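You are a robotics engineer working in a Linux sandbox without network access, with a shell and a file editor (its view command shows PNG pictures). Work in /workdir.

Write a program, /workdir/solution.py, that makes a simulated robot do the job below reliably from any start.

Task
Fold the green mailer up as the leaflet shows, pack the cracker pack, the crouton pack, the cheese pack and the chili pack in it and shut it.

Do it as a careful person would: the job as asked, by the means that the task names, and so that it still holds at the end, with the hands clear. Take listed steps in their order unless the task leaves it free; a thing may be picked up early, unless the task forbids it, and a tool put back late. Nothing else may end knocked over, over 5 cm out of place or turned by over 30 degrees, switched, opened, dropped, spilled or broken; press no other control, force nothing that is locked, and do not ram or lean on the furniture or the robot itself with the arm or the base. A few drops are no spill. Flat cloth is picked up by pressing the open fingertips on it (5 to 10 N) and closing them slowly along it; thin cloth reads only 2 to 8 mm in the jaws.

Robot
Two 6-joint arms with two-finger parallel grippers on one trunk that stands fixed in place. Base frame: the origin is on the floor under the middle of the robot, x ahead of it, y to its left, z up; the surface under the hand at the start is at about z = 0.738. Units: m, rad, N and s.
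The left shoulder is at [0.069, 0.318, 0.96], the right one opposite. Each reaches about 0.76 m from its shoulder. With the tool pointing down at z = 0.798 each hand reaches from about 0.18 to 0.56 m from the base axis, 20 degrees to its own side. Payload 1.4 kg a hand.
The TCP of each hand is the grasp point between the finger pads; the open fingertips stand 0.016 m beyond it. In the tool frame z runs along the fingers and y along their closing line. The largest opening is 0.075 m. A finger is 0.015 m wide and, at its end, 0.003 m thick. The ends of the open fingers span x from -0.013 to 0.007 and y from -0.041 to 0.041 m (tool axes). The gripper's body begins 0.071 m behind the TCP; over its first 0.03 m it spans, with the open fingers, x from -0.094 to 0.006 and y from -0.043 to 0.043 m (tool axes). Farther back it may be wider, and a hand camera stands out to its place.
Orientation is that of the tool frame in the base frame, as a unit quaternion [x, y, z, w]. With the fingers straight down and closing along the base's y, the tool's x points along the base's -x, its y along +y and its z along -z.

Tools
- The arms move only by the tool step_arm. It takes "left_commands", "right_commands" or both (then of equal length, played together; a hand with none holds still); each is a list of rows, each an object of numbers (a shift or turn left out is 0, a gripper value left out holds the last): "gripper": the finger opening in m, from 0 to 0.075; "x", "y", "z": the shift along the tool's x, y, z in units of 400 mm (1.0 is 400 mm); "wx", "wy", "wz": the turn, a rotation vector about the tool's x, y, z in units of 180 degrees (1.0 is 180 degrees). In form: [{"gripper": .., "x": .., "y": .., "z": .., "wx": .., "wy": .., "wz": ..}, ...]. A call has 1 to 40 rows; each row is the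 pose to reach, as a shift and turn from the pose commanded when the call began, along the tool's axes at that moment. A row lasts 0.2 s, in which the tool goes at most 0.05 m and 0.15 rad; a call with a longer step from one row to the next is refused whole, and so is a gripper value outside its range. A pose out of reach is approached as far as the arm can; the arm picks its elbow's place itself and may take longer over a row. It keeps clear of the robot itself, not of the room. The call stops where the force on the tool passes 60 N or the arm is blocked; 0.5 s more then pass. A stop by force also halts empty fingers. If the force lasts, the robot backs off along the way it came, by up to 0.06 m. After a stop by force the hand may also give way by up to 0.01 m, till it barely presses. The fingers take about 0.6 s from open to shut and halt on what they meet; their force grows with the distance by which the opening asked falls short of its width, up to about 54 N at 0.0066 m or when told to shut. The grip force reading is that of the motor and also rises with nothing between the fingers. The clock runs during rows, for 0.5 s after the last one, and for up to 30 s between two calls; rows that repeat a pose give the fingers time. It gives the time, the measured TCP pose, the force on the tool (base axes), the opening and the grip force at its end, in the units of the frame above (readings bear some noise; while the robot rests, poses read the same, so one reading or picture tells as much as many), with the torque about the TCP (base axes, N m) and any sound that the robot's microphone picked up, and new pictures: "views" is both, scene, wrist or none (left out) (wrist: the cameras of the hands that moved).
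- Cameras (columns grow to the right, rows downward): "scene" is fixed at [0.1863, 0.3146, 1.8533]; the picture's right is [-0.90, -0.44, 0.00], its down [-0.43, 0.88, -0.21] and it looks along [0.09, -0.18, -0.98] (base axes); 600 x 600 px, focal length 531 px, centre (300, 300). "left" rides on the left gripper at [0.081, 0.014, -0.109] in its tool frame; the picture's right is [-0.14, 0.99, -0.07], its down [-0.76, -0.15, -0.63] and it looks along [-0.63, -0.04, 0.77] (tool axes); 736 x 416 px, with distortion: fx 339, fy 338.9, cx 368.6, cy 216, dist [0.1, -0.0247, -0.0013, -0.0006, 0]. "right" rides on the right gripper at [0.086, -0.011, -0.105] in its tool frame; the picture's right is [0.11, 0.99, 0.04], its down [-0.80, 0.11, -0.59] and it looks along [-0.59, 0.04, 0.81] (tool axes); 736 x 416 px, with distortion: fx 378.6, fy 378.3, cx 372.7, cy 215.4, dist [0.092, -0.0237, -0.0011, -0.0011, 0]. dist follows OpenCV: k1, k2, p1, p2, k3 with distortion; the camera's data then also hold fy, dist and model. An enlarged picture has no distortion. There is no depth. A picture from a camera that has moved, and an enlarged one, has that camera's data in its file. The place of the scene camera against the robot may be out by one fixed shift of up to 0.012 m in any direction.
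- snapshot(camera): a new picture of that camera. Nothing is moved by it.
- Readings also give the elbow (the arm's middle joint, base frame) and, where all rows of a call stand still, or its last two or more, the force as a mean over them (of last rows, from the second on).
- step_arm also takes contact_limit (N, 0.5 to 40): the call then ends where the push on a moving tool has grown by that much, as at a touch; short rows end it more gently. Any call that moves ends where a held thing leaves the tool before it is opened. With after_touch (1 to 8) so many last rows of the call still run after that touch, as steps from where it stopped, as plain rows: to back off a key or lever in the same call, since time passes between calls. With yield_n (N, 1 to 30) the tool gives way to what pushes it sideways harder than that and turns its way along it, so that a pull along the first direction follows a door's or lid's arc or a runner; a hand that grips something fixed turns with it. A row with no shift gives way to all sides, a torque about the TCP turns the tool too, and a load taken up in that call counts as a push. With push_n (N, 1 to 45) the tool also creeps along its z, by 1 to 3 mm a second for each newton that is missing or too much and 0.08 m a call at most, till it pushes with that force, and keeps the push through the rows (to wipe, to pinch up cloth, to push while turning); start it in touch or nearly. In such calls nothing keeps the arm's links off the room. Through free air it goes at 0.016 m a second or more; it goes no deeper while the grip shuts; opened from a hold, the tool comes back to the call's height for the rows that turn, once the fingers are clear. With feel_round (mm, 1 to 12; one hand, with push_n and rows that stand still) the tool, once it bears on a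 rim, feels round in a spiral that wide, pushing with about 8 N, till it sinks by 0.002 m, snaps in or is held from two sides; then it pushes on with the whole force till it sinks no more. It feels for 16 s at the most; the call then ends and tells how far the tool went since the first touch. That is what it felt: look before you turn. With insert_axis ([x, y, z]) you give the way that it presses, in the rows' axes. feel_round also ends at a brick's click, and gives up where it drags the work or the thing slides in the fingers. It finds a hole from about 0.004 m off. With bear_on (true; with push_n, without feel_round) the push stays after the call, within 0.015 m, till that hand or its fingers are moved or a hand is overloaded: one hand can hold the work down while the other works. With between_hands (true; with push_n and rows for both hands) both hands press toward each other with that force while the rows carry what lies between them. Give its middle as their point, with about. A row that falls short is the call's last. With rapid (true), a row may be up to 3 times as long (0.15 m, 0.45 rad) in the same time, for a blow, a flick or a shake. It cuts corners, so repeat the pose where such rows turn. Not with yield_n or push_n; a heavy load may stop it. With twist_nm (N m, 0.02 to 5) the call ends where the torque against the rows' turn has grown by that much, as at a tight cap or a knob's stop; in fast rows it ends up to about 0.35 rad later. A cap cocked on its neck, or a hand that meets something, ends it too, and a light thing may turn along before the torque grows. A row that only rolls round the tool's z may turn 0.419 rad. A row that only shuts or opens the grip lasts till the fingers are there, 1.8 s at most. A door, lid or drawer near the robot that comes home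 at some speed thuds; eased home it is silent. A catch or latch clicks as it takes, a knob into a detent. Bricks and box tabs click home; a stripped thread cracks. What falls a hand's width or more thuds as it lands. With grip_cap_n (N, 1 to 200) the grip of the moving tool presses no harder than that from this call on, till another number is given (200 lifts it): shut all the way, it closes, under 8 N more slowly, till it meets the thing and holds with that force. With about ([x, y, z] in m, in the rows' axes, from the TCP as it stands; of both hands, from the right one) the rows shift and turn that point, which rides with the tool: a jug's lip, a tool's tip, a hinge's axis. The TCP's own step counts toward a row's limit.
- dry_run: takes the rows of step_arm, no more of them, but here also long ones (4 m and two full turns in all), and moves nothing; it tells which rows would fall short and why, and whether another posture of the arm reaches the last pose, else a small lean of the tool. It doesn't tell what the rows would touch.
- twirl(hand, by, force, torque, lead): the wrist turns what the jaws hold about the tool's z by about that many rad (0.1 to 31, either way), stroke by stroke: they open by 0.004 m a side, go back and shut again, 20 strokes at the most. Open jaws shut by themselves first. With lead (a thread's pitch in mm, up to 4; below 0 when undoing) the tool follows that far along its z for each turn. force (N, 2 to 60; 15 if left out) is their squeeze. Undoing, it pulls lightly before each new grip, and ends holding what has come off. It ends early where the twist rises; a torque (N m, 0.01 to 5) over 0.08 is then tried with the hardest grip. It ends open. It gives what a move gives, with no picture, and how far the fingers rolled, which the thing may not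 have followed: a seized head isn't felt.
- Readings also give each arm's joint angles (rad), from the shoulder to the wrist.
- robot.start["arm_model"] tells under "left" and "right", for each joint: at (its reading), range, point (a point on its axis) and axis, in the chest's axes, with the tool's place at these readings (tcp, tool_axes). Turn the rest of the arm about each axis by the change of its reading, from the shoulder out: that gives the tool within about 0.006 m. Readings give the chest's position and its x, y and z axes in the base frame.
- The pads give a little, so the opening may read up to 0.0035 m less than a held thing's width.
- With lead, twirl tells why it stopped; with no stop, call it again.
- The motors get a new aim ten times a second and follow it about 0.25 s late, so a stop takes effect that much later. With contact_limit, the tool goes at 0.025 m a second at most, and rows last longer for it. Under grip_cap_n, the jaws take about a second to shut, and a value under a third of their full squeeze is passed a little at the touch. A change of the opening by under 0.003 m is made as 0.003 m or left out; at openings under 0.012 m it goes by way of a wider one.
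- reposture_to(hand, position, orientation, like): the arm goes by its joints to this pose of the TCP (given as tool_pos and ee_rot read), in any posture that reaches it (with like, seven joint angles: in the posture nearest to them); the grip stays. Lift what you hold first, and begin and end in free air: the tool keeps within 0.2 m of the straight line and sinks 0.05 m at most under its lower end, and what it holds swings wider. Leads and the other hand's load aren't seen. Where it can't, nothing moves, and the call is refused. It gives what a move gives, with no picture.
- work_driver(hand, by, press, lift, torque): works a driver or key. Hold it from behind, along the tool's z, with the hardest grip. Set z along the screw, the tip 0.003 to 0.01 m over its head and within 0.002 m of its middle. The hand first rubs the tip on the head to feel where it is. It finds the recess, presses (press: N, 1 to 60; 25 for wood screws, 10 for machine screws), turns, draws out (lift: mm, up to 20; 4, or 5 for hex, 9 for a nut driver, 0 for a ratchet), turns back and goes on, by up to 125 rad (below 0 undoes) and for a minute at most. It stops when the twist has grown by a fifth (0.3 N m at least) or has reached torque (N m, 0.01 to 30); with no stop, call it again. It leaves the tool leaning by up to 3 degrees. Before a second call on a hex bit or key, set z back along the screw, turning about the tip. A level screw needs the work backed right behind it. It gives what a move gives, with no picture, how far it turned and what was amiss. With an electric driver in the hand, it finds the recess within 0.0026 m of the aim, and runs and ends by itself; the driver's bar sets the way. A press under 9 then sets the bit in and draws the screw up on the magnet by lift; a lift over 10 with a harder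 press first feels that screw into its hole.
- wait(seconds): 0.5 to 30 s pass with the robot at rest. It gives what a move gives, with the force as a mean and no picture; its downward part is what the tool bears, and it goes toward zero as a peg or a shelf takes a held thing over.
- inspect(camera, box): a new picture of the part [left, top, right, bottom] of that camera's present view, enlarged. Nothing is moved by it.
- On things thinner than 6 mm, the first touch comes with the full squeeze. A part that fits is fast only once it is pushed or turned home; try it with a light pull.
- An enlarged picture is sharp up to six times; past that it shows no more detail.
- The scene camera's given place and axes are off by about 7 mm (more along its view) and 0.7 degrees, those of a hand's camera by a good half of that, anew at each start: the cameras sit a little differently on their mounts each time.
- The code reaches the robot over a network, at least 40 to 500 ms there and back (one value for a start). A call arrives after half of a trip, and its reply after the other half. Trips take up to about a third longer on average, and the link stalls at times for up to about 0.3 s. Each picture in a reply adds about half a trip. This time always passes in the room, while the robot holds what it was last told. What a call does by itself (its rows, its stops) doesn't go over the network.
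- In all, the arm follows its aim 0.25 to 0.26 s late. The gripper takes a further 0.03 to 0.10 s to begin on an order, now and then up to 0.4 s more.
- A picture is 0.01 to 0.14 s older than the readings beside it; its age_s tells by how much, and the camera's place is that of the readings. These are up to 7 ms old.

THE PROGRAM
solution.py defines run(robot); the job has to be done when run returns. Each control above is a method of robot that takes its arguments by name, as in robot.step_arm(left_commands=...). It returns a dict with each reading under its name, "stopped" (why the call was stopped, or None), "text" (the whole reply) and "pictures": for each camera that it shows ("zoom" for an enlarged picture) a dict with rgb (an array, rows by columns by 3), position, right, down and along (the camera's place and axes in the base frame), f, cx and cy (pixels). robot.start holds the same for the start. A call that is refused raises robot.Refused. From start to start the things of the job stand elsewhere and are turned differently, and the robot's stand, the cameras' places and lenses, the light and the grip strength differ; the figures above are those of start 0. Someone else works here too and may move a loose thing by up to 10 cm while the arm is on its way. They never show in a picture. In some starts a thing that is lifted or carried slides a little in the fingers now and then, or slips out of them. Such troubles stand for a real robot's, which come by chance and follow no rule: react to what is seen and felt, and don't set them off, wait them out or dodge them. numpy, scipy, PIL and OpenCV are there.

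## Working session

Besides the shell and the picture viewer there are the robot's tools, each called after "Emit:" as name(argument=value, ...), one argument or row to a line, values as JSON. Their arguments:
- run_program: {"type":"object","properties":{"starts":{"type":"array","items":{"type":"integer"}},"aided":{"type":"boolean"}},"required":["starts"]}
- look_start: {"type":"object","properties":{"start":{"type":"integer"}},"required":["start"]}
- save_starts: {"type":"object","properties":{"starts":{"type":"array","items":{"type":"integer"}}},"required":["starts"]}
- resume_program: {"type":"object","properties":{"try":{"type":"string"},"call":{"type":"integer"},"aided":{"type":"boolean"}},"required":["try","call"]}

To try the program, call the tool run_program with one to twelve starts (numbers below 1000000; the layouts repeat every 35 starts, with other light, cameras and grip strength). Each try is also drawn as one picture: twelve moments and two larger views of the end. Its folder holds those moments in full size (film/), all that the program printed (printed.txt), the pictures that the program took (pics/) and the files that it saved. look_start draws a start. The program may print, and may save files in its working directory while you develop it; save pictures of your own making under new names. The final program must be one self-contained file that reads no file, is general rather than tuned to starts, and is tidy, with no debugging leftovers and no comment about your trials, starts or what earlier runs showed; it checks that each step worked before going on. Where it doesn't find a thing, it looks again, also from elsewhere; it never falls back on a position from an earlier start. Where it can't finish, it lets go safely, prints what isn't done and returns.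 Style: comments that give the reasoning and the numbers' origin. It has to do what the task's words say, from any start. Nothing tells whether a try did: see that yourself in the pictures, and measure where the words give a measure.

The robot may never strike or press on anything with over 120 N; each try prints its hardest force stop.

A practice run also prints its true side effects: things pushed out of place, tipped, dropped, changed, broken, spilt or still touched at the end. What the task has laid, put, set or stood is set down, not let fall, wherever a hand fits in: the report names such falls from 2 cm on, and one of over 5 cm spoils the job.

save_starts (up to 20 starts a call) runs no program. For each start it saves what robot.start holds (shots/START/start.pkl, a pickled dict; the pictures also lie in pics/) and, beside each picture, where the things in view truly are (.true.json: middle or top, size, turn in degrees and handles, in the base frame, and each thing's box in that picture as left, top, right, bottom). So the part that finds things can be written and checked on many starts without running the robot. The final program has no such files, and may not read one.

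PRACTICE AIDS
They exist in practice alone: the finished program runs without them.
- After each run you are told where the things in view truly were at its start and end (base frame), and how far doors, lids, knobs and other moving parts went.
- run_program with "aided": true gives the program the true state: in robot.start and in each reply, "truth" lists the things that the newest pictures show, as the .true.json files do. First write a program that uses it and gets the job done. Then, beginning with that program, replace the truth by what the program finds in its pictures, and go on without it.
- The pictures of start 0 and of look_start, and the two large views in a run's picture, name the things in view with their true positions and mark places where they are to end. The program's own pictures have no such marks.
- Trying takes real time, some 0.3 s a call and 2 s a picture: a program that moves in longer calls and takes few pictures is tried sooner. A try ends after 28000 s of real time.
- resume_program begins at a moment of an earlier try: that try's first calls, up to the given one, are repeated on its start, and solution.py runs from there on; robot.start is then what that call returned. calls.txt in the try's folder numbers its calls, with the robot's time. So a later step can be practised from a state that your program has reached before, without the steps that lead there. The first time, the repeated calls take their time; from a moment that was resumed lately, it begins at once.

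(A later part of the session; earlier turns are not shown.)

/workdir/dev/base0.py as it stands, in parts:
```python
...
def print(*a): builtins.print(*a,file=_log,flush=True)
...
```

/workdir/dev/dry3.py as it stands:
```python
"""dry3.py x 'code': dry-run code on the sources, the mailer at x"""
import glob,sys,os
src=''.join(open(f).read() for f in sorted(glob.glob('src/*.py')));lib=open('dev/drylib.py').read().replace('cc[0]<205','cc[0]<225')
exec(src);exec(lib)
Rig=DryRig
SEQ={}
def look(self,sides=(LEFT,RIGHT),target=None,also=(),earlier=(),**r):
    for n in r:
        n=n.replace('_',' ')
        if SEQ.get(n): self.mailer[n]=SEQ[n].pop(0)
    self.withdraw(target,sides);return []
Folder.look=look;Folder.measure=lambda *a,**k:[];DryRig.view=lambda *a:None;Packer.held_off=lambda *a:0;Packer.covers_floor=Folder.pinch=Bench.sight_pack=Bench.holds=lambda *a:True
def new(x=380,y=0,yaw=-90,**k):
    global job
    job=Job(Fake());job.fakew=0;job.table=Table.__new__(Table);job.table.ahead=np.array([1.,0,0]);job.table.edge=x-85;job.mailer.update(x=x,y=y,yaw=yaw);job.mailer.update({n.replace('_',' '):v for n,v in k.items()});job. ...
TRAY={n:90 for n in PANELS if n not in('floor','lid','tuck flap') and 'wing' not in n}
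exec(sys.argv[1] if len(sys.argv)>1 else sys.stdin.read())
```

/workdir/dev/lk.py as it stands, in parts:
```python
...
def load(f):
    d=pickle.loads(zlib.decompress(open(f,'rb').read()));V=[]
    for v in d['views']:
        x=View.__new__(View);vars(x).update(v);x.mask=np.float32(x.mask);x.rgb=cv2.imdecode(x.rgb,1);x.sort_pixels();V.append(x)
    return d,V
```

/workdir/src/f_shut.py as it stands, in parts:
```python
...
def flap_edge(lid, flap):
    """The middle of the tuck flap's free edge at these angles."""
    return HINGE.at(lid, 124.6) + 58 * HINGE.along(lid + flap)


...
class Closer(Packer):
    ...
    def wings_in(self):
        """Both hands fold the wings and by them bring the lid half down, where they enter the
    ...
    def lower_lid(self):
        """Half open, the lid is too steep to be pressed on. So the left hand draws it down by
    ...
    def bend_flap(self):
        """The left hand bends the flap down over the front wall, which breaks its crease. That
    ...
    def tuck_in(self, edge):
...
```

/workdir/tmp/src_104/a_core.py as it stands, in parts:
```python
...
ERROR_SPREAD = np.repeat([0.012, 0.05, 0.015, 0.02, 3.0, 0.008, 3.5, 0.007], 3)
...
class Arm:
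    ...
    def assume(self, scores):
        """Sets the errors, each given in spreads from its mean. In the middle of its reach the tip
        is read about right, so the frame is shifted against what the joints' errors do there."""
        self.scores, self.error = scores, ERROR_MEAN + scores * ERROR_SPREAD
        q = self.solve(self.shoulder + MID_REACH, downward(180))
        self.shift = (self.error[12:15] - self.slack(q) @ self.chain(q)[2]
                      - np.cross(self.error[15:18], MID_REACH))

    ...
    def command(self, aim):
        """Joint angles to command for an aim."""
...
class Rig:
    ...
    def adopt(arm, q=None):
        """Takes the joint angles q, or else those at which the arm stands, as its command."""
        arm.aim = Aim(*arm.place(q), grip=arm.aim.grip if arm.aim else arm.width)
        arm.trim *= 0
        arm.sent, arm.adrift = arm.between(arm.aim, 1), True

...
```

```bash
cd /workdir && cat dev/drylib.py | head -50; cat > tmp/d1.py <<'E'
import pickle
R=pickle.load(open('tmp/fit_new.pkl','rb'))
for s in('85','114','111','118'):
    print('=====',s)
    def nw(*a,**k):
        j=new(*a,**k)
        for sd,a in j.arms.items(): a.assume(R[s,sd]['e']/ERROR_SPREAD);j.rig.adopt(a,a.command(a.aim))
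        return j
    j=nw(395,**{k:v for k,v in TRAY.items()});SEQ.update({'lid':[46,66,90,90],'tuck flap':[30,90,90]})
    j.wings_in();j.lower_lid();j.bend_flap();j.mailer.update({'lid':55,'tuck flap':35});j.tuck_in(flap_edge(55,35))
E
OMP_NUM_THREADS=1 python3 dev/dry3.py < tmp/d1.py 2>&1 | tail -30 | cut -c1-200
```

```text
from scipy.spatial import cKDTree
np.set_printoptions(precision=0,suppress=True,linewidth=200)
def cyl(a,b,r,n=10):
    d=(b-a)/np.linalg.norm(b-a);u=np.cross(d,[.3,.5,.8]);u/=np.linalg.norm(u);v=np.cross(d,u)
    return np.array([p+r*(u*np.cos(t)+v*np.sin(t)) for p in np.linspace(a,b,int(np.linalg.norm(b-a)/12)+2) for t in np.arange(n)*2*np.pi/n])
def body(arm,q,g):
    tip,R,_=arm.chain(q);P={}
    f=[]
    for z in np.arange(0,88,4.):
        x0=np.interp(z,[0,54,68,88],[-5,-55,-93,-93]);t=np.interp(z,[0,27,70],[2.5,6,23])
        f+=[(x,s*(g/2+y),-z) for x in np.linspace(x0,6,int((6-x0)/6)+2) for y in(0,t) for s in(-1,1)]
    f=np.array(f);P['tip']=tip+f[f[:,2]>-25]@R.T;P['finger']=tip+f[f[:,2]<=-25]@R.T
    P['rail']=tip+np.array([(x,y,z) for x in np.linspace(-97,6,12) for y in np.linspace(-43,43,10) for z in(-87,-104)])@R.T
    w=tip-R@WRIST_TO_TIP;c=tip+R@CAMERA
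    P['cam']=np.r_[cyl(c-R[:,0]*15,c+R[:,0]*15,20),cyl(c-R[:,0]*100,c,6,4)]
    A=turn([0,0,q[0]]);W=A@turn([0,sum(q[1:4]),0]);j=w-W[:,2]*WRIST_LINK;a=q[1]+q[2];e=j-245*(A[:,0]*np.sin(a)+UP*np.cos(a))
    P['wrist']=np.r_[cyl(w+R[:,2]*80,w-R[:,2]*30,29),cyl(w,w-W[:,0]*80,32),cyl(w,j,33),cyl(j-W[:,1]*38,j+W[:,1]*38,32)];P['arm']=cyl(j,e,40)
    return P
def cloud(m):
    G=np.argwhere(PANEL_MAP[::2,::2]>=0)[:,::-1]*2.-350;G=np.c_[G,0*G[:,0]];L=panel_at(G);F=list(zip(*m.frames()))
    return np.array([F[l][0]@p+F[l][1] for p,l in zip(G,L)]),L
def say(*a,last=[0]):
    if a!=last[0]: print(*a)
    last[0]=a
class Fake:
    Refused=KeyError
    start={h+k:v for h,y in(('left',.3),('right',-.3)) for k,v in(('_tool_pos',[.3,y,.96]),('_ee_rot',[0,1,0,0]),('_width',.075),('_grasp_force',2))}
class DryRig(Rig):
    quiet=False;worst=9
    def anchor(s,side): pass
    def wait(s,t): pass
    def move(s,paths,**o):
        C,L=cloud(job.mailer);T=cKDTree(C);near={};mg=9;aa=(999,)
        for i in range(max(map(len,paths.values()))):
            pairs=[(s.arms[k],p[min(i,len(p)-1)]) for k,p in paths.items()];n=min(max(a.rows_to(x) for a,x in pairs),5)
            for a,x in pairs:
                if a.margin(x)<mg: mg=a.margin(x);q=a.command(x);mj=(a.name[0],i,int(np.minimum(q-JOINT_LOW,JOINT_HIGH-q).argmin()))
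            for k in range(1,n+1 if not s.quiet else 0):
                for a,x in pairs:
                    p,R=a.between(x,k/n);a.qc=a.solve(p+R@TCP_TO_TIP,R);keep=a.aim;cc=p+R@(TCP_TO_TIP+CAMERA)
                    if cc[0]<205 and 760<cc[2]<890: near[a.name[0]+' BODY']=min(near.get(a.name[0]+' BODY',(99,)),(round(cc[0]-190),i))
                    a.aim=replace(keep,force=0*UP);p,R=a.between(replace(x,force=0*UP),k/n);a.aim=keep;a.qa=a.solve(p+R@TCP_TO_TIP,R)
                    for part,P in body(a,a.solve(p+R@TCP_TO_TIP,R),x.grip).items():
                        if part=='tip' and not x.swing: continue
                        d,j=T.query(P,distance_upper_bound=15);c=[(d.min(),list(PANELS)[L[j[d.argmin()]]])] if d.min()<15 else []
                        c+=[((P[:,2]-job.mailer['z']).min(),'table'),(np.max([P[:,0]-160,P[:,2]-890,840-P[:,2]],0).min(),'chest')]
                        for dd,w in c:
                            if dd<12: key=a.name[0]+' '+part+'~'+w;near[key]=min(near.get(key,(99,)),(round(dd),i))
                for w,off in(('qc',15),('qa',0)):
                    B=[np.concatenate([P for n_,P in body(a,getattr(a,w,a.read),a.aim.grip).items() if w=='qa' or n_ in('wrist','arm')]) for a in s.arms.values()]
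   shoehorn   l finger~tuck flap 0@0; l rail~tuck flap 1@0; l cam~tuck flap 1@0; l wrist~tuck flap 0@3
   come_down  ARMS 29@3 qa r finger~lid 0@3
   tuck_in  ARMS 29@0 qa l finger~tuck flap 0@0; l rail~tuck flap 1@0; l cam~tuck flap 2@0; l wrist~tuck flap 2@0; r finger~lid 0@0
   tuck_in   l finger~tuck flap 0@0; l rail~tuck flap 1@0; l cam~tuck flap 0@0; l wrist~tuck flap 6@0
   tuck_in   r finger~lid 1@0; r finger~right lid wing 0@0
   lift_off   r finger~right lid wing 1@0; r finger~lid 0@1; r finger~tuck flap 7@2
===== 118
   both  ARMS 19@9 qc l finger~left lid wing 1@0; r finger~right lid wing 3@0; l finger~tuck flap 0@8; l rail~tuck flap 9@8
   both  ARMS 20@0 qc l finger~left lid wing 1@4; l finger~tuck flap 1@0; l rail~tuck flap 9@0; r finger~right lid wing 8@0
   both   l cam~table -1@2; l finger~left wall top 1@2
   leave_wing   l finger~left wall top 1@0; l cam~table -1@0
   leave_wing   l finger~left wall top 4@0; l cam~table 1@0; l finger~front wall 10@0
   leave_wing   r finger~tuck flap 8@0
   lower_lid   l finger~tuck flap 0@0
   lower_lid   l finger~tuck flap 1@0
   bend_flap   r finger~lid 0@3; r finger~right lid wing 0@2
   bend_flap   l finger~tuck flap 0@4; l cam~tuck flap 10@5
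   bend_flap   l finger~tuck flap 0@0
   come_down   r tip~right lid wing 3@0
   come_down   l finger~tuck flap 11@0
   shoehorn   l finger~tuck flap 0@0; l cam~tuck flap 1@2; l rail~tuck flap 6@2
   shoehorn   l finger~tuck flap 0@0; l rail~tuck flap 1@0; l cam~tuck flap 0@0
   shoehorn   l finger~tuck flap 0@0; l rail~tuck flap 0@1; l cam~tuck flap 0@1; l rail~lid 1@0; l wrist~tuck flap 0@3
   come_down  ARMS 29@0 qa 
   come_down  ARMS 28@0 qa 
   come_down  ARMS 26@2 qa r finger~lid 0@2; r finger~right lid wing 0@2
   tuck_in  ARMS 27@0 qa l finger~tuck flap 1@0; l rail~tuck flap 0@0; l cam~tuck flap 1@0; l wrist~tuck flap 3@0; r finger~right lid wing 1@0
   tuck_in  ARMS 27@0 qa l finger~tuck flap 0@0; l rail~tuck flap 0@0; l cam~tuck flap 1@0; l wrist~tuck flap 3@0
   tuck_in   r finger~lid 0@0; r finger~tuck flap 0@0; r finger~right lid wing 0@1
   lift_off   r finger~right lid wing 1@0; r finger~lid 0@1
```

Emit:
run_program(
  starts=[110,114,118,141,146,113,116,119,120,121,124,142],
  aided=true,
)

```text
start 110: the program ran to its end; ended at 1472 s after 843 calls; force stops 0; side effects: none; picture: runs/105_start110/film.png
truly, at the start (base frame, m): green mailer middle [0.409, -0.003, 0.748], turned -145.0 degrees; cracker pack middle [0.459, 0.279, 0.756], turned -115.0 degrees; green mailer inside top [0.412, -0.006, 0.75], turned -145.0 degrees; crouton pack middle [0.389, -0.349, 0.756], turned 139.0 degrees; cheese pack middle [0.233, -0.315, 0.755], turned -144.0 degrees; chili pack middle [0.659, 0.294, 0.754], turned 107.0 degrees; green mailer right back ear middle [0.357, -0.153, 0.748], turned to 0.0 degrees (shut 90.0, open 0.0); green mailer right inner wall middle [0.241, -0.119, 0.748], turned to 0.0 degrees (shut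 90.0, open 0.0); green mailer right wall top middle [0.27, -0.099, 0.748], turned to 0.0 degrees (shut 90.0, open 0.0); green mailer right outer wall middle [0.298, -0.079, 0.748], turned to 0.0 degrees (shut 90.0, open 0.0); green mailer right lid wing middle [0.423, -0.225, 0.748], turned to 0.0 degrees (shut 90.0, open 0.0); green mailer right front ear middle [0.25, 0.002, 0.748], turned to -0.0 degrees (shut 90.0, open 0.0); green mailer back wall middle [0.464, -0.082, 0.748], turned to -0.0 degrees (shut 90.0, open 0.0); green mailer lid middle [0.517, -0.159, 0.748], turned to -0.0 degrees (shut 90.0, open 0.0); green mailer front wall middle [0.355, 0.076, 0.748], turned to 0.0 degrees (shut 90.0, open 0.0); green mailer tuck flap middle [0.568, -0.233, 0.748], turned to -0.0 degrees (shut 90.0, open 0.0)
truly, at the end (base frame, m): green mailer middle [0.453, -0.008, 0.748], turned -97.0 degrees; green mailer right wall top middle [0.442, -0.107, 0.811], turned to 90.7 degrees (shut 90.0, open 0.0); green mailer left wall top middle [0.465, 0.092, 0.811], turned to 90.7 degrees (shut 90.0, open 0.0); green mailer right lid wing middle [0.443, -0.1, 0.785], turned to 89.0 degrees (shut 90.0, open 0.0); green mailer right outer wall middle [0.441, -0.111, 0.78], turned to 89.6 degrees (shut 90.0, open 0.0); green mailer right inner wall middle [0.442, -0.104, 0.78], turned to 88.7 degrees (shut 90.0, open 0.0); green mailer left lid wing middle [0.464, 0.084, 0.785], turned to 89.0 degrees (shut 90.0, open 0.0); green mailer left outer wall middle [0.466, 0.095, 0.78], turned to 89.6 degrees (shut 90.0, open 0.0); green mailer left inner wall middle [0.465, 0.088, 0.78], turned to 88.6 degrees (shut 90.0, open 0.0); green mailer front wall middle [0.39, 0.0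, 0.779], turned to 89.2 degrees (shut 90.0, open 0.0); green mailer tuck flap middle [0.393, -0.001, 0.778], turned to 88.6 degrees (shut 90.0, open 0.0); green mailer lid middle [0.454, -0.008, 0.809], turned to 91.0 degrees (shut 90.0, open 0.0); green mailer back wall middle [0.516, -0.015, 0.78], turned to 91.1 degrees (shut 90.0, open 0.0)
truly, parts that move: green mailer right back ear turns from 90 (shut) to 0 (open) degrees: 0 at the start, 0 to 152.9 on the way, 89.6 at the end; green mailer right inner wall turns from 90 (shut) to 0 (open) degrees: 0 at the start, 0 to 111.3 on the way, 88.7 at the end; green mailer right wall top turns from 90 (shut) to 0 (open) degrees: 0 at the start, 0 to 99 on the way, 90.7 at the end; green mailer right outer wall turns from 90 (shut) to 0 (open) degrees: 0 at the start, 0 to 90.4 on the way, 89.6 at the end; green mailer right lid wing turns from 90 (shut) to 0 (open) degrees: 0 at the start, -0.5 to 94 on the way, 89 at the end; green mailer right front ear turns from 90 (shut) to 0 (open) degrees: -0 at the start, -2 to 157.6 on the way, 89.6 at the end; green mailer back wall turns from 90 (shut) to 0 (open) degrees: -0 at the start, -0.1 to 91.3 on the way, 91.1 at the end; green mailer lid turns from 90 (shut) to 0 (open) degrees: -0 at the start, -2.7 to 91 on the way, 91 at the end

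start 114: the program ran to its end; ended at 1442 s after 839 calls; force stops 0; side effects: none; picture: runs/105_start114/film.png
truly, at the start (base frame, m): green mailer middle [0.392, 0.146, 0.733], turned -101.0 degrees; cracker pack middle [0.268, 0.344, 0.741], turned 18.0 degrees; green mailer inside top [0.396, 0.145, 0.735], turned -101.0 degrees; crouton pack middle [0.406, -0.169, 0.741], turned 173.0 degrees; cheese pack middle [0.579, 0.403, 0.74], turned -174.0 degrees; chili pack middle [0.298, -0.19, 0.74], turned 80.0 degrees; green mailer right front ear middle [0.275, 0.037, 0.733], turned to -0.0 degrees (shut 90.0, open 0.0); green mailer right inner wall middle [0.354, -0.055, 0.733], turned to 0.0 degrees (shut 90.0, open 0.0); green mailer right wall top middle [0.36, -0.021, 0.733], turned to 0.0 degrees (shut 90.0, open 0.0); green mailer left front ear middle [0.324, 0.29, 0.733], turned to -0.0 degrees (shut 90.0, open 0.0); green mailer right outer wall middle [0.367, 0.013, 0.733], turned to 0.0 degrees (shut 90.0, open 0.0); green mailer front wall middle [0.299, 0.164, 0.733], turned to 0.0 degrees (shut 90.0, open 0.0); green mailer left outer wall middle [0.418, 0.278, 0.733], turned to 0.0 degrees (shut 90.0, open 0.0); green mailer left wall top middle [0.425, 0.312, 0.733], turned to 0.0 degrees (shut 90.0, open 0.0); green mailer left inner wall middle [0.431, 0.346, 0.733], turned to 0.0 degrees (shut 90.0, open 0.0); green mailer right back ear middle [0.46, 0.001, 0.733], turned to 0.0 degrees (shut 90.0, open 0.0)
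truly, at the end (base frame, m): green mailer middle [0.46, 0.001, 0.733], turned -92.0 degrees; green mailer right wall top middle [0.456, -0.099, 0.796], turned to 90.8 degrees (shut 90.0, open 0.0); green mailer left wall top middle [0.464, 0.101, 0.796], turned to 91.3 degrees (shut 90.0, open 0.0); green mailer right lid wing middle [0.456, -0.091, 0.77], turned to 89.0 degrees (shut 90.0, open 0.0); green mailer right outer wall middle [0.455, -0.102, 0.765], turned to 89.6 degrees (shut 90.0, open 0.0); green mailer right inner wall middle [0.456, -0.095, 0.765], turned to 88.6 degrees (shut 90.0, open 0.0); green mailer left lid wing middle [0.464, 0.093, 0.77], turned to 89.0 degrees (shut 90.0, open 0.0); green mailer left outer wall middle [0.464, 0.104, 0.765], turned to 89.6 degrees (shut 90.0, open 0.0); green mailer left inner wall middle [0.464, 0.097, 0.765], turned to 88.1 degrees (shut 90.0, open 0.0); green mailer front wall middle [0.396, 0.004, 0.764], turned to 89.2 degrees (shut 90.0, open 0.0); green mailer tuck flap middle [0.399, 0.004, 0.763], turned to 88.7 degrees (shut 90.0, open 0.0); green mailer lid middle [0.46, 0.001, 0.794], turned to 90.9 degrees (shut 90.0, open 0.0); green mailer back wall middle [0.523, -0.002, 0.765], turned to 91.2 degrees (shut 90.0, open 0.0)
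truly, parts that move: green mailer right front ear turns from 90 (shut) to 0 (open) degrees: -0 at the start, -1.2 to 161.7 on the way, 89.6 at the end; green mailer right inner wall turns from 90 (shut) to 0 (open) degrees: 0 at the start, 0 to 110.1 on the way, 88.6 at the end; green mailer right wall top turns from 90 (shut) to 0 (open) degrees: 0 at the start, 0 to 98.9 on the way, 90.8 at the end; green mailer left front ear turns from 90 (shut) to 0 (open) degrees: -0 at the start, -1.2 to 159.7 on the way, 89.6 at the end; green mailer right outer wall turns from 90 (shut) to 0 (open) degrees: 0 at the start, 0 to 90.4 on the way, 89.6 at the end; green mailer front wall turns from 90 (shut) to 0 (open) degrees: 0 at the start, 0 to 134.8 on the way, 89.2 at the end; green mailer left outer wall turns from 90 (shut) to 0 (open) degrees: 0 at the start, 0 to 90.4 on the way, 89.6 at the end; green mailer left wall top turns from 90 (shut) to 0 (open) degrees: 0 at the start, 0 to 98.6 on the way, 91.3 at the end

start 118: the program ran to its end; ended at 1985 s after 1077 calls; force stops 0; side effects: none; picture: runs/105_start118/film.png
truly, at the start (base frame, m): green mailer middle [0.461, 0.229, 0.748], turned -83.0 degrees; cracker pack middle [0.492, 0.532, 0.757], turned -97.0 degrees; green mailer inside top [0.465, 0.23, 0.75], turned -83.0 degrees; crouton pack middle [0.641, 0.445, 0.757], turned -77.0 degrees; cheese pack middle [0.466, -0.107, 0.756], turned -176.0 degrees; chili pack middle [0.653, -0.073, 0.755], turned 27.0 degrees; green mailer left front ear middle [0.352, 0.346, 0.748], turned to -0.0 degrees (shut 90.0, open 0.0); green mailer left outer wall middle [0.445, 0.363, 0.748], turned to 0.0 degrees (shut 90.0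, open 0.0); green mailer left wall top middle [0.441, 0.398, 0.748], turned to 0.0 degrees (shut 90.0, open 0.0); green mailer left inner wall middle [0.437, 0.432, 0.748], turned to 0.0 degrees (shut 90.0, open 0.0); green mailer front wall middle [0.366, 0.218, 0.748], turned to 0.0 degrees (shut 90.0, open 0.0); green mailer left back ear middle [0.539, 0.368, 0.748], turned to 0.0 degrees (shut 90.0, open 0.0); green mailer back wall middle [0.556, 0.24, 0.748], turned to -0.0 degrees (shut 90.0, open 0.0); green mailer right front ear middle [0.382, 0.09, 0.748], turned to -0.0 degrees (shut 90.0, open 0.0); green mailer right outer wall middle [0.477, 0.095, 0.748], turned to 0.0 degrees (shut 90.0, open 0.0); green mailer left lid wing middle [0.636, 0.366, 0.748], turned to 0.0 degrees (shut 90.0, open 0.0)
truly, at the end (base frame, m): green mailer middle [0.496, 0.202, 0.749], turned -94.0 degrees; cracker pack middle [0.513, 0.143, 0.76], turned 85.0 degrees; crouton pack middle [0.523, 0.219, 0.76], turned 85.0 degrees; cheese pack middle [0.452, 0.143, 0.759], turned -94.0 degrees; chili pack middle [0.455, 0.204, 0.758], turned 86.0 degrees; green mailer tuck flap middle [0.482, 0.203, 0.927], turned to 61.2 degrees (shut 90.0, open 0.0); green mailer front wall middle [0.432, 0.206, 0.78], turned to 89.3 degrees (shut 90.0, open 0.0); green mailer lid middle [0.536, 0.199, 0.868], turned to 25.9 degrees (shut 90.0, open 0.0); green mailer left wall top middle [0.504, 0.301, 0.811], turned to 94.5 degrees (shut 90.0, open 0.0); green mailer left lid wing middle [0.544, 0.314, 0.869], turned to 0.6 degrees (shut 90.0, open 0.0); green mailer right lid wing middle [0.508, 0.097, 0.861], turned to 60.5 degrees (shut 90.0, open 0.0); green mailer left inner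 wall middle [0.504, 0.298, 0.78], turned to 84.8 degrees (shut 90.0, open 0.0); green mailer right wall top middle [0.489, 0.102, 0.811], turned to 95.1 degrees (shut 90.0, open 0.0); green mailer left outer wall middle [0.504, 0.305, 0.78], turned to 89.6 degrees (shut 90.0, open 0.0); green mailer right front ear middle [0.453, 0.104, 0.779], turned to 89.6 degrees (shut 90.0, open 0.0); green mailer right inner wall middle [0.489, 0.105, 0.78], turned to 85.3 degrees (shut 90.0, open 0.0)
truly, parts that move: green mailer left front ear turns from 90 (shut) to 0 (open) degrees: -0 at the start, -0.2 to 162.8 on the way, 89.6 at the end; green mailer left outer wall turns from 90 (shut) to 0 (open) degrees: 0 at the start, 0 to 90.4 on the way, 89.6 at the end; green mailer left wall top turns from 90 (shut) to 0 (open) degrees: 0 at the start, 0 to 98.9 on the way, 94.5 at the end; green mailer left inner wall turns from 90 (shut) to 0 (open) degrees: 0 at the start, 0 to 110.4 on the way, 84.8 at the end; green mailer front wall turns from 90 (shut) to 0 (open) degrees: 0 at the start, 0 to 134.1 on the way, 89.3 at the end; green mailer left back ear turns from 90 (shut) to 0 (open) degrees: 0 at the start, 0 to 158.7 on the way, 89.6 at the end; green mailer back wall turns from 90 (shut) to 0 (open) degrees: -0 at the start, -0.1 to 91.3 on the way, 88.7 at the end; green mailer right front ear turns from 90 (shut) to 0 (open) degrees: -0 at the start, -0.2 to 162.7 on the way, 89.6 at the end

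start 141: the program ran to its end; ended at 1330 s after 748 calls; force stops 0; side effects: none; picture: runs/105_start141/film.png
truly, at the start (base frame, m): green mailer middle [0.351, 0.107, 0.749], turned -67.0 degrees; cracker pack middle [0.536, -0.257, 0.756], turned 66.0 degrees; green mailer inside top [0.355, 0.109, 0.751], turned -67.0 degrees; crouton pack middle [0.457, 0.395, 0.756], turned 153.0 degrees; cheese pack middle [0.299, 0.473, 0.756], turned -127.0 degrees; chili pack middle [0.622, 0.021, 0.756], turned 104.0 degrees; green mailer left outer wall middle [0.299, 0.232, 0.749], turned to 0.0 degrees (shut 90.0, open 0.0); green mailer left wall top middle [0.286, 0.264, 0.749], turned to 0.0 degrees (shut 90.0, open 0.0); green mailer left back ear middle [0.389, 0.262, 0.749], turned to 0.0 degrees (shut 90.0, open 0.0); green mailer left inner wall middle [0.273, 0.296, 0.749], turned to 0.0 degrees (shut 90.0, open 0.0); green mailer left front ear middle [0.215, 0.19, 0.749], turned to -0.0 degrees (shut 90.0, open 0.0); green mailer back wall middle [0.439, 0.144, 0.749], turned to -0.0 degrees (shut 90.0, open 0.0); green mailer left lid wing middle [0.483, 0.287, 0.749], turned to 0.0 degrees (shut 90.0, open 0.0); green mailer front wall middle [0.263, 0.071, 0.749], turned to 0.0 degrees (shut 90.0, open 0.0); green mailer lid middle [0.526, 0.18, 0.749], turned to 0.0 degrees (shut 90.0, open 0.0); green mailer right outer wall middle [0.403, -0.017, 0.749], turned to 0.0 degrees (shut 90.0, open 0.0)
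truly, at the end (base frame, m): green mailer middle [0.457, -0.001, 0.749], turned -92.0 degrees; green mailer right wall top middle [0.454, -0.101, 0.812], turned to 91.2 degrees (shut 90.0, open 0.0); green mailer left wall top middle [0.459, 0.099, 0.812], turned to 90.9 degrees (shut 90.0, open 0.0); green mailer right lid wing middle [0.454, -0.094, 0.786], turned to 89.0 degrees (shut 90.0, open 0.0); green mailer right outer wall middle [0.454, -0.105, 0.781], turned to 89.6 degrees (shut 90.0, open 0.0); green mailer right inner wall middle [0.454, -0.098, 0.781], turned to 88.1 degrees (shut 90.0, open 0.0); green mailer left lid wing middle [0.459, 0.091, 0.786], turned to 89.0 degrees (shut 90.0, open 0.0); green mailer left outer wall middle [0.46, 0.102, 0.781], turned to 89.6 degrees (shut 90.0, open 0.0); green mailer left inner wall middle [0.459, 0.095, 0.781], turned to 88.4 degrees (shut 90.0, open 0.0); green mailer front wall middle [0.392, 0.001, 0.781], turned to 89.2 degrees (shut 90.0, open 0.0); green mailer tuck flap middle [0.395, 0.0, 0.78], turned to 88.6 degrees (shut 90.0, open 0.0); green mailer lid middle [0.457, -0.001, 0.81], turned to 90.9 degrees (shut 90.0, open 0.0); green mailer back wall middle [0.52, -0.003, 0.781], turned to 91.2 degrees (shut 90.0, open 0.0)
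truly, parts that move: green mailer left outer wall turns from 90 (shut) to 0 (open) degrees: 0 at the start, 0 to 90.4 on the way, 89.6 at the end; green mailer left wall top turns from 90 (shut) to 0 (open) degrees: 0 at the start, 0 to 98.7 on the way, 90.9 at the end; green mailer left back ear turns from 90 (shut) to 0 (open) degrees: 0 at the start, 0 to 154.6 on the way, 89.6 at the end; green mailer left inner wall turns from 90 (shut) to 0 (open) degrees: 0 at the start, 0 to 111.1 on the way, 88.4 at the end; green mailer left front ear turns from 90 (shut) to 0 (open) degrees: -0 at the start, -1.6 to 158.4 on the way, 89.6 at the end; green mailer back wall turns from 90 (shut) to 0 (open) degrees: -0 at the start, -0.1 to 91.3 on the way, 91.2 at the end; green mailer left lid wing turns from 90 (shut) to 0 (open) degrees: 0 at the start, 0 to 94.8 on the way, 89 at the end; green mailer front wall turns from 90 (shut) to 0 (open) degrees: 0 at the start, 0 to 135.1 on the way, 89.2 at the end

start 146: the program ran to its end; ended at 1662 s after 765 calls; force stops 0; side effects: none; picture: runs/105_start146/film.png
truly, at the start (base frame, m): green mailer middle [0.36, 0.224, 0.745], turned -65.0 degrees; cracker pack middle [0.341, 0.625, 0.753], turned -138.0 degrees; green mailer inside top [0.364, 0.225, 0.747], turned -65.0 degrees; crouton pack middle [0.45, -0.117, 0.753], turned 95.0 degrees; cheese pack middle [0.394, 0.522, 0.752], turned 158.0 degrees; chili pack middle [0.35, -0.047, 0.752], turned -174.0 degrees; green mailer left inner wall middle [0.273, 0.408, 0.745], turned to 0.0 degrees (shut 90.0, open 0.0); green mailer left wall top middle [0.288, 0.377, 0.745], turned to 0.0 degrees (shut 90.0, open 0.0);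 green mailer right front ear middle [0.33, 0.067, 0.745], turned to -0.0 degrees (shut 90.0, open 0.0); green mailer left outer wall middle [0.302, 0.346, 0.745], turned to 0.0 degrees (shut 90.0, open 0.0); green mailer left back ear middle [0.39, 0.38, 0.745], turned to 0.0 degrees (shut 90.0, open 0.0); green mailer left front ear middle [0.22, 0.3, 0.745], turned to -0.0 degrees (shut 90.0, open 0.0); green mailer right wall top middle [0.432, 0.07, 0.745], turned to 0.0 degrees (shut 90.0, open 0.0); green mailer right outer wall middle [0.418, 0.102, 0.745], turned to 0.0 degrees (shut 90.0, open 0.0); green mailer right inner wall middle [0.447, 0.039, 0.745], turned to 0.0 degrees (shut 90.0, open 0.0); green mailer front wall middle [0.274, 0.183, 0.745], turned to 0.0 degrees (shut 90.0, open 0.0)
truly, at the end (base frame, m): green mailer middle [0.438, -0.011, 0.745], turned -97.0 degrees; green mailer right wall top middle [0.426, -0.11, 0.808], turned to 93.8 degrees (shut 90.0, open 0.0); green mailer right lid wing middle [0.427, -0.103, 0.782], turned to 89.0 degrees (shut 90.0, open 0.0); green mailer right outer wall middle [0.426, -0.114, 0.777], turned to 89.6 degrees (shut 90.0, open 0.0); green mailer right inner wall middle [0.427, -0.107, 0.777], turned to 85.5 degrees (shut 90.0, open 0.0); green mailer left wall top middle [0.45, 0.089, 0.808], turned to 90.5 degrees (shut 90.0, open 0.0); green mailer front wall middle [0.374, -0.003, 0.776], turned to 89.3 degrees (shut 90.0, open 0.0); green mailer left lid wing middle [0.449, 0.081, 0.782], turned to 89.0 degrees (shut 90.0, open 0.0); green mailer left outer wall middle [0.45, 0.092, 0.777], turned to 89.6 degrees (shut 90.0, open 0.0); green mailer tuck flap middle [0.377, -0.004, 0.775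], turned to 88.1 degrees (shut 90.0, open 0.0); green mailer left inner wall middle [0.449, 0.085, 0.777], turned to 88.8 degrees (shut 90.0, open 0.0); green mailer lid middle [0.439, -0.011, 0.806], turned to 91.4 degrees (shut 90.0, open 0.0); green mailer back wall middle [0.501, -0.018, 0.777], turned to 90.7 degrees (shut 90.0, open 0.0)
truly, parts that move: green mailer left inner wall turns from 90 (shut) to 0 (open) degrees: 0 at the start, 0 to 110.2 on the way, 88.8 at the end; green mailer left wall top turns from 90 (shut) to 0 (open) degrees: 0 at the start, 0 to 98.8 on the way, 90.5 at the end; green mailer right front ear turns from 90 (shut) to 0 (open) degrees: -0 at the start, -0.1 to 162.7 on the way, 89.6 at the end; green mailer left outer wall turns from 90 (shut) to 0 (open) degrees: 0 at the start, 0 to 90.4 on the way, 89.6 at the end; green mailer left back ear turns from 90 (shut) to 0 (open) degrees: 0 at the start, 0 to 154.9 on the way, 89.6 at the end; green mailer left front ear turns from 90 (shut) to 0 (open) degrees: -0 at the start, -0.1 to 161.4 on the way, 89.6 at the end; green mailer right wall top turns from 90 (shut) to 0 (open) degrees: 0 at the start, 0 to 99 on the way, 93.8 at the end; green mailer right outer wall turns from 90 (shut) to 0 (open) degrees: 0 at the start, 0 to 90.4 on the way, 89.6 at the end

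start 113: the program ran to its end; ended at 1543 s after 826 calls; force stops 0; side effects: none; picture: runs/105_start113/film.png
truly, at the start (base frame, m): green mailer middle [0.374, 0.178, 0.75], turned -50.0 degrees; cracker pack middle [0.361, -0.101, 0.757], turned 89.0 degrees; green mailer inside top [0.377, 0.18, 0.751], turned -50.0 degrees; crouton pack middle [0.461, 0.555, 0.757], turned -126.0 degrees; cheese pack middle [0.566, 0.522, 0.757], turned -176.0 degrees; chili pack middle [0.421, -0.282, 0.757], turned 89.0 degrees; green mailer front wall middle [0.301, 0.116, 0.75], turned to 0.0 degrees (shut 90.0, open 0.0); green mailer right front ear middle [0.384, 0.018, 0.75], turned to -0.0 degrees (shut 90.0, open 0.0); green mailer right outer wall middle [0.461, 0.074, 0.75], turned to 0.0 degrees (shut 90.0, open 0.0); green mailer left front ear middle [0.219, 0.216, 0.75], turned to -0.0 degrees (shut 90.0, open 0.0); green mailer right wall top middle [0.483, 0.047, 0.75], turned to 0.0 degrees (shut 90.0, open 0.0); green mailer right inner wall middle [0.505, 0.021, 0.75], turned to 0.0 degrees (shut 90.0, open 0.0); green mailer left inner wall middle [0.243, 0.334, 0.75], turned to 0.0 degrees (shut 90.0, open 0.0); green mailer left outer wall middle [0.287, 0.281, 0.75], turned to 0.0 degrees (shut 90.0, open 0.0); green mailer left wall top middle [0.265, 0.308, 0.75], turned to 0.0 degrees (shut 90.0, open 0.0); green mailer right back ear middle [0.529, 0.14, 0.75], turned to 0.0 degrees (shut 90.0, open 0.0)
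truly, at the end (base frame, m): green mailer middle [0.458, 0.001, 0.75], turned -92.0 degrees; green mailer right wall top middle [0.455, -0.099, 0.813], turned to 90.7 degrees (shut 90.0, open 0.0); green mailer left wall top middle [0.461, 0.101, 0.813], turned to 90.8 degrees (shut 90.0, open 0.0); green mailer right lid wing middle [0.455, -0.091, 0.787], turned to 89.0 degrees (shut 90.0, open 0.0); green mailer right outer wall middle [0.455, -0.103, 0.782], turned to 89.6 degrees (shut 90.0, open 0.0); green mailer left lid wing middle [0.461, 0.093, 0.787], turned to 89.0 degrees (shut 90.0, open 0.0); green mailer right inner wall middle [0.455, -0.095, 0.782], turned to 88.6 degrees (shut 90.0, open 0.0); green mailer left outer wall middle [0.461, 0.104, 0.782], turned to 89.6 degrees (shut 90.0, open 0.0); green mailer left inner wall middle [0.461, 0.097, 0.782], turned to 88.6 degrees (shut 90.0, open 0.0); green mailer front wall middle [0.394, 0.003, 0.781], turned to 89.2 degrees (shut 90.0, open 0.0); green mailer tuck flap middle [0.397, 0.003, 0.78], turned to 88.7 degrees (shut 90.0, open 0.0); green mailer lid middle [0.458, 0.001, 0.81], turned to 90.9 degrees (shut 90.0, open 0.0); green mailer back wall middle [0.522, -0.001, 0.781], turned to 91.2 degrees (shut 90.0, open 0.0)
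truly, parts that move: green mailer front wall turns from 90 (shut) to 0 (open) degrees: 0 at the start, 0 to 135.1 on the way, 89.2 at the end; green mailer right front ear turns from 90 (shut) to 0 (open) degrees: -0 at the start, -1.5 to 159.3 on the way, 89.6 at the end; green mailer right outer wall turns from 90 (shut) to 0 (open) degrees: 0 at the start, 0 to 90.4 on the way, 89.6 at the end; green mailer left front ear turns from 90 (shut) to 0 (open) degrees: -0 at the start, -1.5 to 159 on the way, 89.6 at the end; green mailer right wall top turns from 90 (shut) to 0 (open) degrees: 0 at the start, 0 to 98.7 on the way, 90.7 at the end; green mailer right inner wall turns from 90 (shut) to 0 (open) degrees: 0 at the start, 0 to 109.8 on the way, 88.6 at the end; green mailer left inner wall turns from 90 (shut) to 0 (open) degrees: 0 at the start, 0 to 111.8 on the way, 88.6 at the end; green mailer left outer wall turns from 90 (shut) to 0 (open) degrees: 0 at the start, 0 to 90.6 on the way, 89.6 at the end

start 116: the program ran to its end; ended at 1553 s after 768 calls; force stops 0; side effects: none; picture: runs/105_start116/film.png
truly, at the start (base frame, m): green mailer middle [0.366, 0.016, 0.745], turned -122.0 degrees; cracker pack middle [0.679, 0.123, 0.752], turned 146.0 degrees; green mailer inside top [0.369, 0.014, 0.747], turned -122.0 degrees; crouton pack middle [0.444, -0.319, 0.752], turned -148.0 degrees; cheese pack middle [0.315, -0.267, 0.753], turned 27.0 degrees; chili pack middle [0.549, 0.426, 0.752], turned 119.0 degrees; green mailer right outer wall middle [0.295, -0.099, 0.745], turned to 0.0 degrees (shut 90.0, open 0.0); green mailer right wall top middle [0.277, -0.129, 0.745], turned to 0.0 degrees (shut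 90.0, open 0.0); green mailer right inner wall middle [0.259, -0.158, 0.745], turned to 0.0 degrees (shut 90.0, open 0.0); green mailer right back ear middle [0.379, -0.143, 0.745], turned to 0.0 degrees (shut 90.0, open 0.0); green mailer right front ear middle [0.218, -0.044, 0.745], turned to -0.0 degrees (shut 90.0, open 0.0); green mailer front wall middle [0.285, 0.066, 0.745], turned to 0.0 degrees (shut 90.0, open 0.0); green mailer left front ear middle [0.353, 0.175, 0.745], turned to -0.0 degrees (shut 90.0, open 0.0); green mailer back wall middle [0.448, -0.034, 0.745], turned to -0.0 degrees (shut 90.0, open 0.0); green mailer right lid wing middle [0.468, -0.182, 0.745], turned to 0.0 degrees (shut 90.0, open 0.0); green mailer left outer wall middle [0.437, 0.131, 0.745], turned to 0.0 degrees (shut 90.0, open 0.0)
truly, at the end (base frame, m): green mailer middle [0.453, -0.012, 0.745], turned -94.0 degrees; green mailer right wall top middle [0.446, -0.112, 0.808], turned to 93.8 degrees (shut 90.0, open 0.0); green mailer right lid wing middle [0.447, -0.104, 0.782], turned to 89.0 degrees (shut 90.0, open 0.0); green mailer left wall top middle [0.46, 0.088, 0.808], turned to 91.0 degrees (shut 90.0, open 0.0); green mailer right outer wall middle [0.446, -0.115, 0.777], turned to 89.6 degrees (shut 90.0, open 0.0); green mailer right inner wall middle [0.446, -0.108, 0.777], turned to 85.5 degrees (shut 90.0, open 0.0); green mailer front wall middle [0.389, -0.007, 0.776], turned to 89.3 degrees (shut 90.0, open 0.0); green mailer left lid wing middle [0.46, 0.081, 0.782], turned to 89.0 degrees (shut 90.0, open 0.0); green mailer left outer wall middle [0.461, 0.092, 0.777], turned to 89.6 degrees (shut 90.0, open 0.0); green mailer tuck flap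 middle [0.392, -0.007, 0.775], turned to 88.2 degrees (shut 90.0, open 0.0); green mailer left inner wall middle [0.46, 0.085, 0.777], turned to 88.4 degrees (shut 90.0, open 0.0); green mailer lid middle [0.454, -0.012, 0.806], turned to 91.4 degrees (shut 90.0, open 0.0); green mailer back wall middle [0.517, -0.016, 0.777], turned to 90.7 degrees (shut 90.0, open 0.0)
truly, parts that move: green mailer right outer wall turns from 90 (shut) to 0 (open) degrees: 0 at the start, 0 to 90.4 on the way, 89.6 at the end; green mailer right wall top turns from 90 (shut) to 0 (open) degrees: 0 at the start, 0 to 98.9 on the way, 93.8 at the end; green mailer right inner wall turns from 90 (shut) to 0 (open) degrees: 0 at the start, 0 to 109.2 on the way, 85.5 at the end; green mailer right back ear turns from 90 (shut) to 0 (open) degrees: 0 at the start, 0 to 158.1 on the way, 89.6 at the end; green mailer right front ear turns from 90 (shut) to 0 (open) degrees: -0 at the start, -1.4 to 163.2 on the way, 89.6 at the end; green mailer front wall turns from 90 (shut) to 0 (open) degrees: 0 at the start, 0 to 135 on the way, 89.3 at the end; green mailer left front ear turns from 90 (shut) to 0 (open) degrees: -0 at the start, -1.4 to 160.5 on the way, 89.6 at the end; green mailer back wall turns from 90 (shut) to 0 (open) degrees: -0 at the start, -0.2 to 91.3 on the way, 90.7 at the end

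start 119: the program ran to its end; ended at 1497 s after 830 calls; force stops 0; side effects: none; picture: runs/105_start119/film.png
truly, at the start (base frame, m): green mailer middle [0.285, 0.151, 0.736], turned -93.0 degrees; cracker pack middle [0.417, -0.054, 0.743], turned -130.0 degrees; green mailer inside top [0.289, 0.151, 0.738], turned -93.0 degrees; crouton pack middle [0.522, 0.341, 0.743], turned -112.0 degrees; cheese pack middle [0.371, -0.203, 0.743], turned 132.0 degrees; chili pack middle [0.329, 0.488, 0.742], turned 67.0 degrees; green mailer right wall top middle [0.275, -0.018, 0.736], turned to 0.0 degrees (shut 90.0, open 0.0); green mailer right inner wall middle [0.273, -0.053, 0.736], turned to 0.0 degrees (shut 90.0, open 0.0); green mailer left outer wall middle [0.293, 0.286, 0.736], turned to 0.0 degrees (shut 90.0, open 0.0); green mailer right outer wall middle [0.277, 0.016, 0.736], turned to 0.0 degrees (shut 90.0, open 0.0); green mailer left wall top middle [0.295, 0.321, 0.736], turned to 0.0 degrees (shut 90.0, open 0.0); green mailer left back ear middle [0.387, 0.274, 0.736], turned to 0.0 degrees (shut 90.0, open 0.0); green mailer left inner wall middle [0.297, 0.355, 0.736], turned to 0.0 degrees (shut 90.0, open 0.0); green mailer right back ear middle [0.371, 0.017, 0.736], turned to 0.0 degrees (shut 90.0, open 0.0); green mailer left front ear middle [0.199, 0.285, 0.736], turned to -0.0 degrees (shut 90.0, open 0.0); green mailer right front ear middle [0.183, 0.028, 0.736], turned to -0.0 degrees (shut 90.0, open 0.0)
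truly, at the end (base frame, m): green mailer middle [0.455, -0.003, 0.736], turned -93.0 degrees; green mailer right wall top middle [0.449, -0.103, 0.799], turned to 93.7 degrees (shut 90.0, open 0.0); green mailer right front ear middle [0.413, -0.101, 0.767], turned to 89.6 degrees (shut 90.0, open 0.0); green mailer left wall top middle [0.461, 0.097, 0.799], turned to 91.3 degrees (shut 90.0, open 0.0); green mailer right lid wing middle [0.449, -0.096, 0.773], turned to 89.0 degrees (shut 90.0, open 0.0); green mailer right outer wall middle [0.448, -0.107, 0.768], turned to 89.6 degrees (shut 90.0, open 0.0); green mailer right inner wall middle [0.449, -0.1, 0.768], turned to 85.6 degrees (shut 90.0, open 0.0); green mailer left lid wing middle [0.46, 0.089, 0.773], turned to 89.0 degrees (shut 90.0, open 0.0); green mailer left outer wall middle [0.461, 0.1, 0.768], turned to 89.6 degrees (shut 90.0, open 0.0); green mailer left inner wall middle [0.461, 0.093, 0.768], turned to 88.0 degrees (shut 90.0, open 0.0); green mailer front wall middle [0.39, 0.001, 0.768], turned to 89.2 degrees (shut 90.0, open 0.0); green mailer tuck flap middle [0.393, 0.0, 0.767], turned to 88.7 degrees (shut 90.0, open 0.0); green mailer lid middle [0.455, -0.003, 0.797], turned to 90.9 degrees (shut 90.0, open 0.0); green mailer back wall middle [0.518, -0.007, 0.768], turned to 91.2 degrees (shut 90.0, open 0.0)
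truly, parts that move: green mailer right wall top turns from 90 (shut) to 0 (open) degrees: 0 at the start, 0 to 99 on the way, 93.7 at the end; green mailer right inner wall turns from 90 (shut) to 0 (open) degrees: 0 at the start, 0 to 110.5 on the way, 85.6 at the end; green mailer left outer wall turns from 90 (shut) to 0 (open) degrees: 0 at the start, 0 to 90.4 on the way, 89.6 at the end; green mailer right outer wall turns from 90 (shut) to 0 (open) degrees: 0 at the start, 0 to 90.4 on the way, 89.6 at the end; green mailer left wall top turns from 90 (shut) to 0 (open) degrees: 0 at the start, 0 to 99.1 on the way, 91.3 at the end; green mailer left back ear turns from 90 (shut) to 0 (open) degrees: 0 at the start, 0 to 157.2 on the way, 89.6 at the end; green mailer left inner wall turns from 90 (shut) to 0 (open) degrees: 0 at the start, 0 to 106.9 on the way, 88 at the end; green mailer right back ear turns from 90 (shut) to 0 (open) degrees: 0 at the start, 0 to 154.1 on the way, 89.6 at the end

start 120: the program ran to its end; ended at 1574 s after 834 calls; force stops 0; side effects: none; picture: runs/105_start120/film.png
truly, at the start (base frame, m): green mailer middle [0.415, 0.097, 0.746], turned -128.0 degrees; cracker pack middle [0.573, -0.245, 0.753], turned 129.0 degrees; green mailer inside top [0.418, 0.094, 0.747], turned -128.0 degrees; crouton pack middle [0.438, 0.47, 0.753], turned 107.0 degrees; cheese pack middle [0.337, -0.187, 0.753], turned 43.0 degrees; chili pack middle [0.673, 0.383, 0.752], turned -27.0 degrees; green mailer front wall middle [0.34, 0.155, 0.746], turned to 0.0 degrees (shut 90.0, open 0.0); green mailer left front ear middle [0.42, 0.256, 0.746], turned to -0.0 degrees (shut 90.0, open 0.0);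 green mailer right inner wall middle [0.289, -0.064, 0.746], turned to 0.0 degrees (shut 90.0, open 0.0); green mailer right wall top middle [0.31, -0.037, 0.746], turned to 0.0 degrees (shut 90.0, open 0.0); green mailer right outer wall middle [0.331, -0.01, 0.746], turned to 0.0 degrees (shut 90.0, open 0.0); green mailer left outer wall middle [0.498, 0.203, 0.746], turned to 0.0 degrees (shut 90.0, open 0.0); green mailer right front ear middle [0.261, 0.054, 0.746], turned to -0.0 degrees (shut 90.0, open 0.0); green mailer left wall top middle [0.52, 0.23, 0.746], turned to 0.0 degrees (shut 90.0, open 0.0); green mailer right back ear middle [0.41, -0.063, 0.746], turned to 0.0 degrees (shut 90.0, open 0.0); green mailer left inner wall middle [0.541, 0.257, 0.746], turned to 0.0 degrees (shut 90.0, open 0.0)
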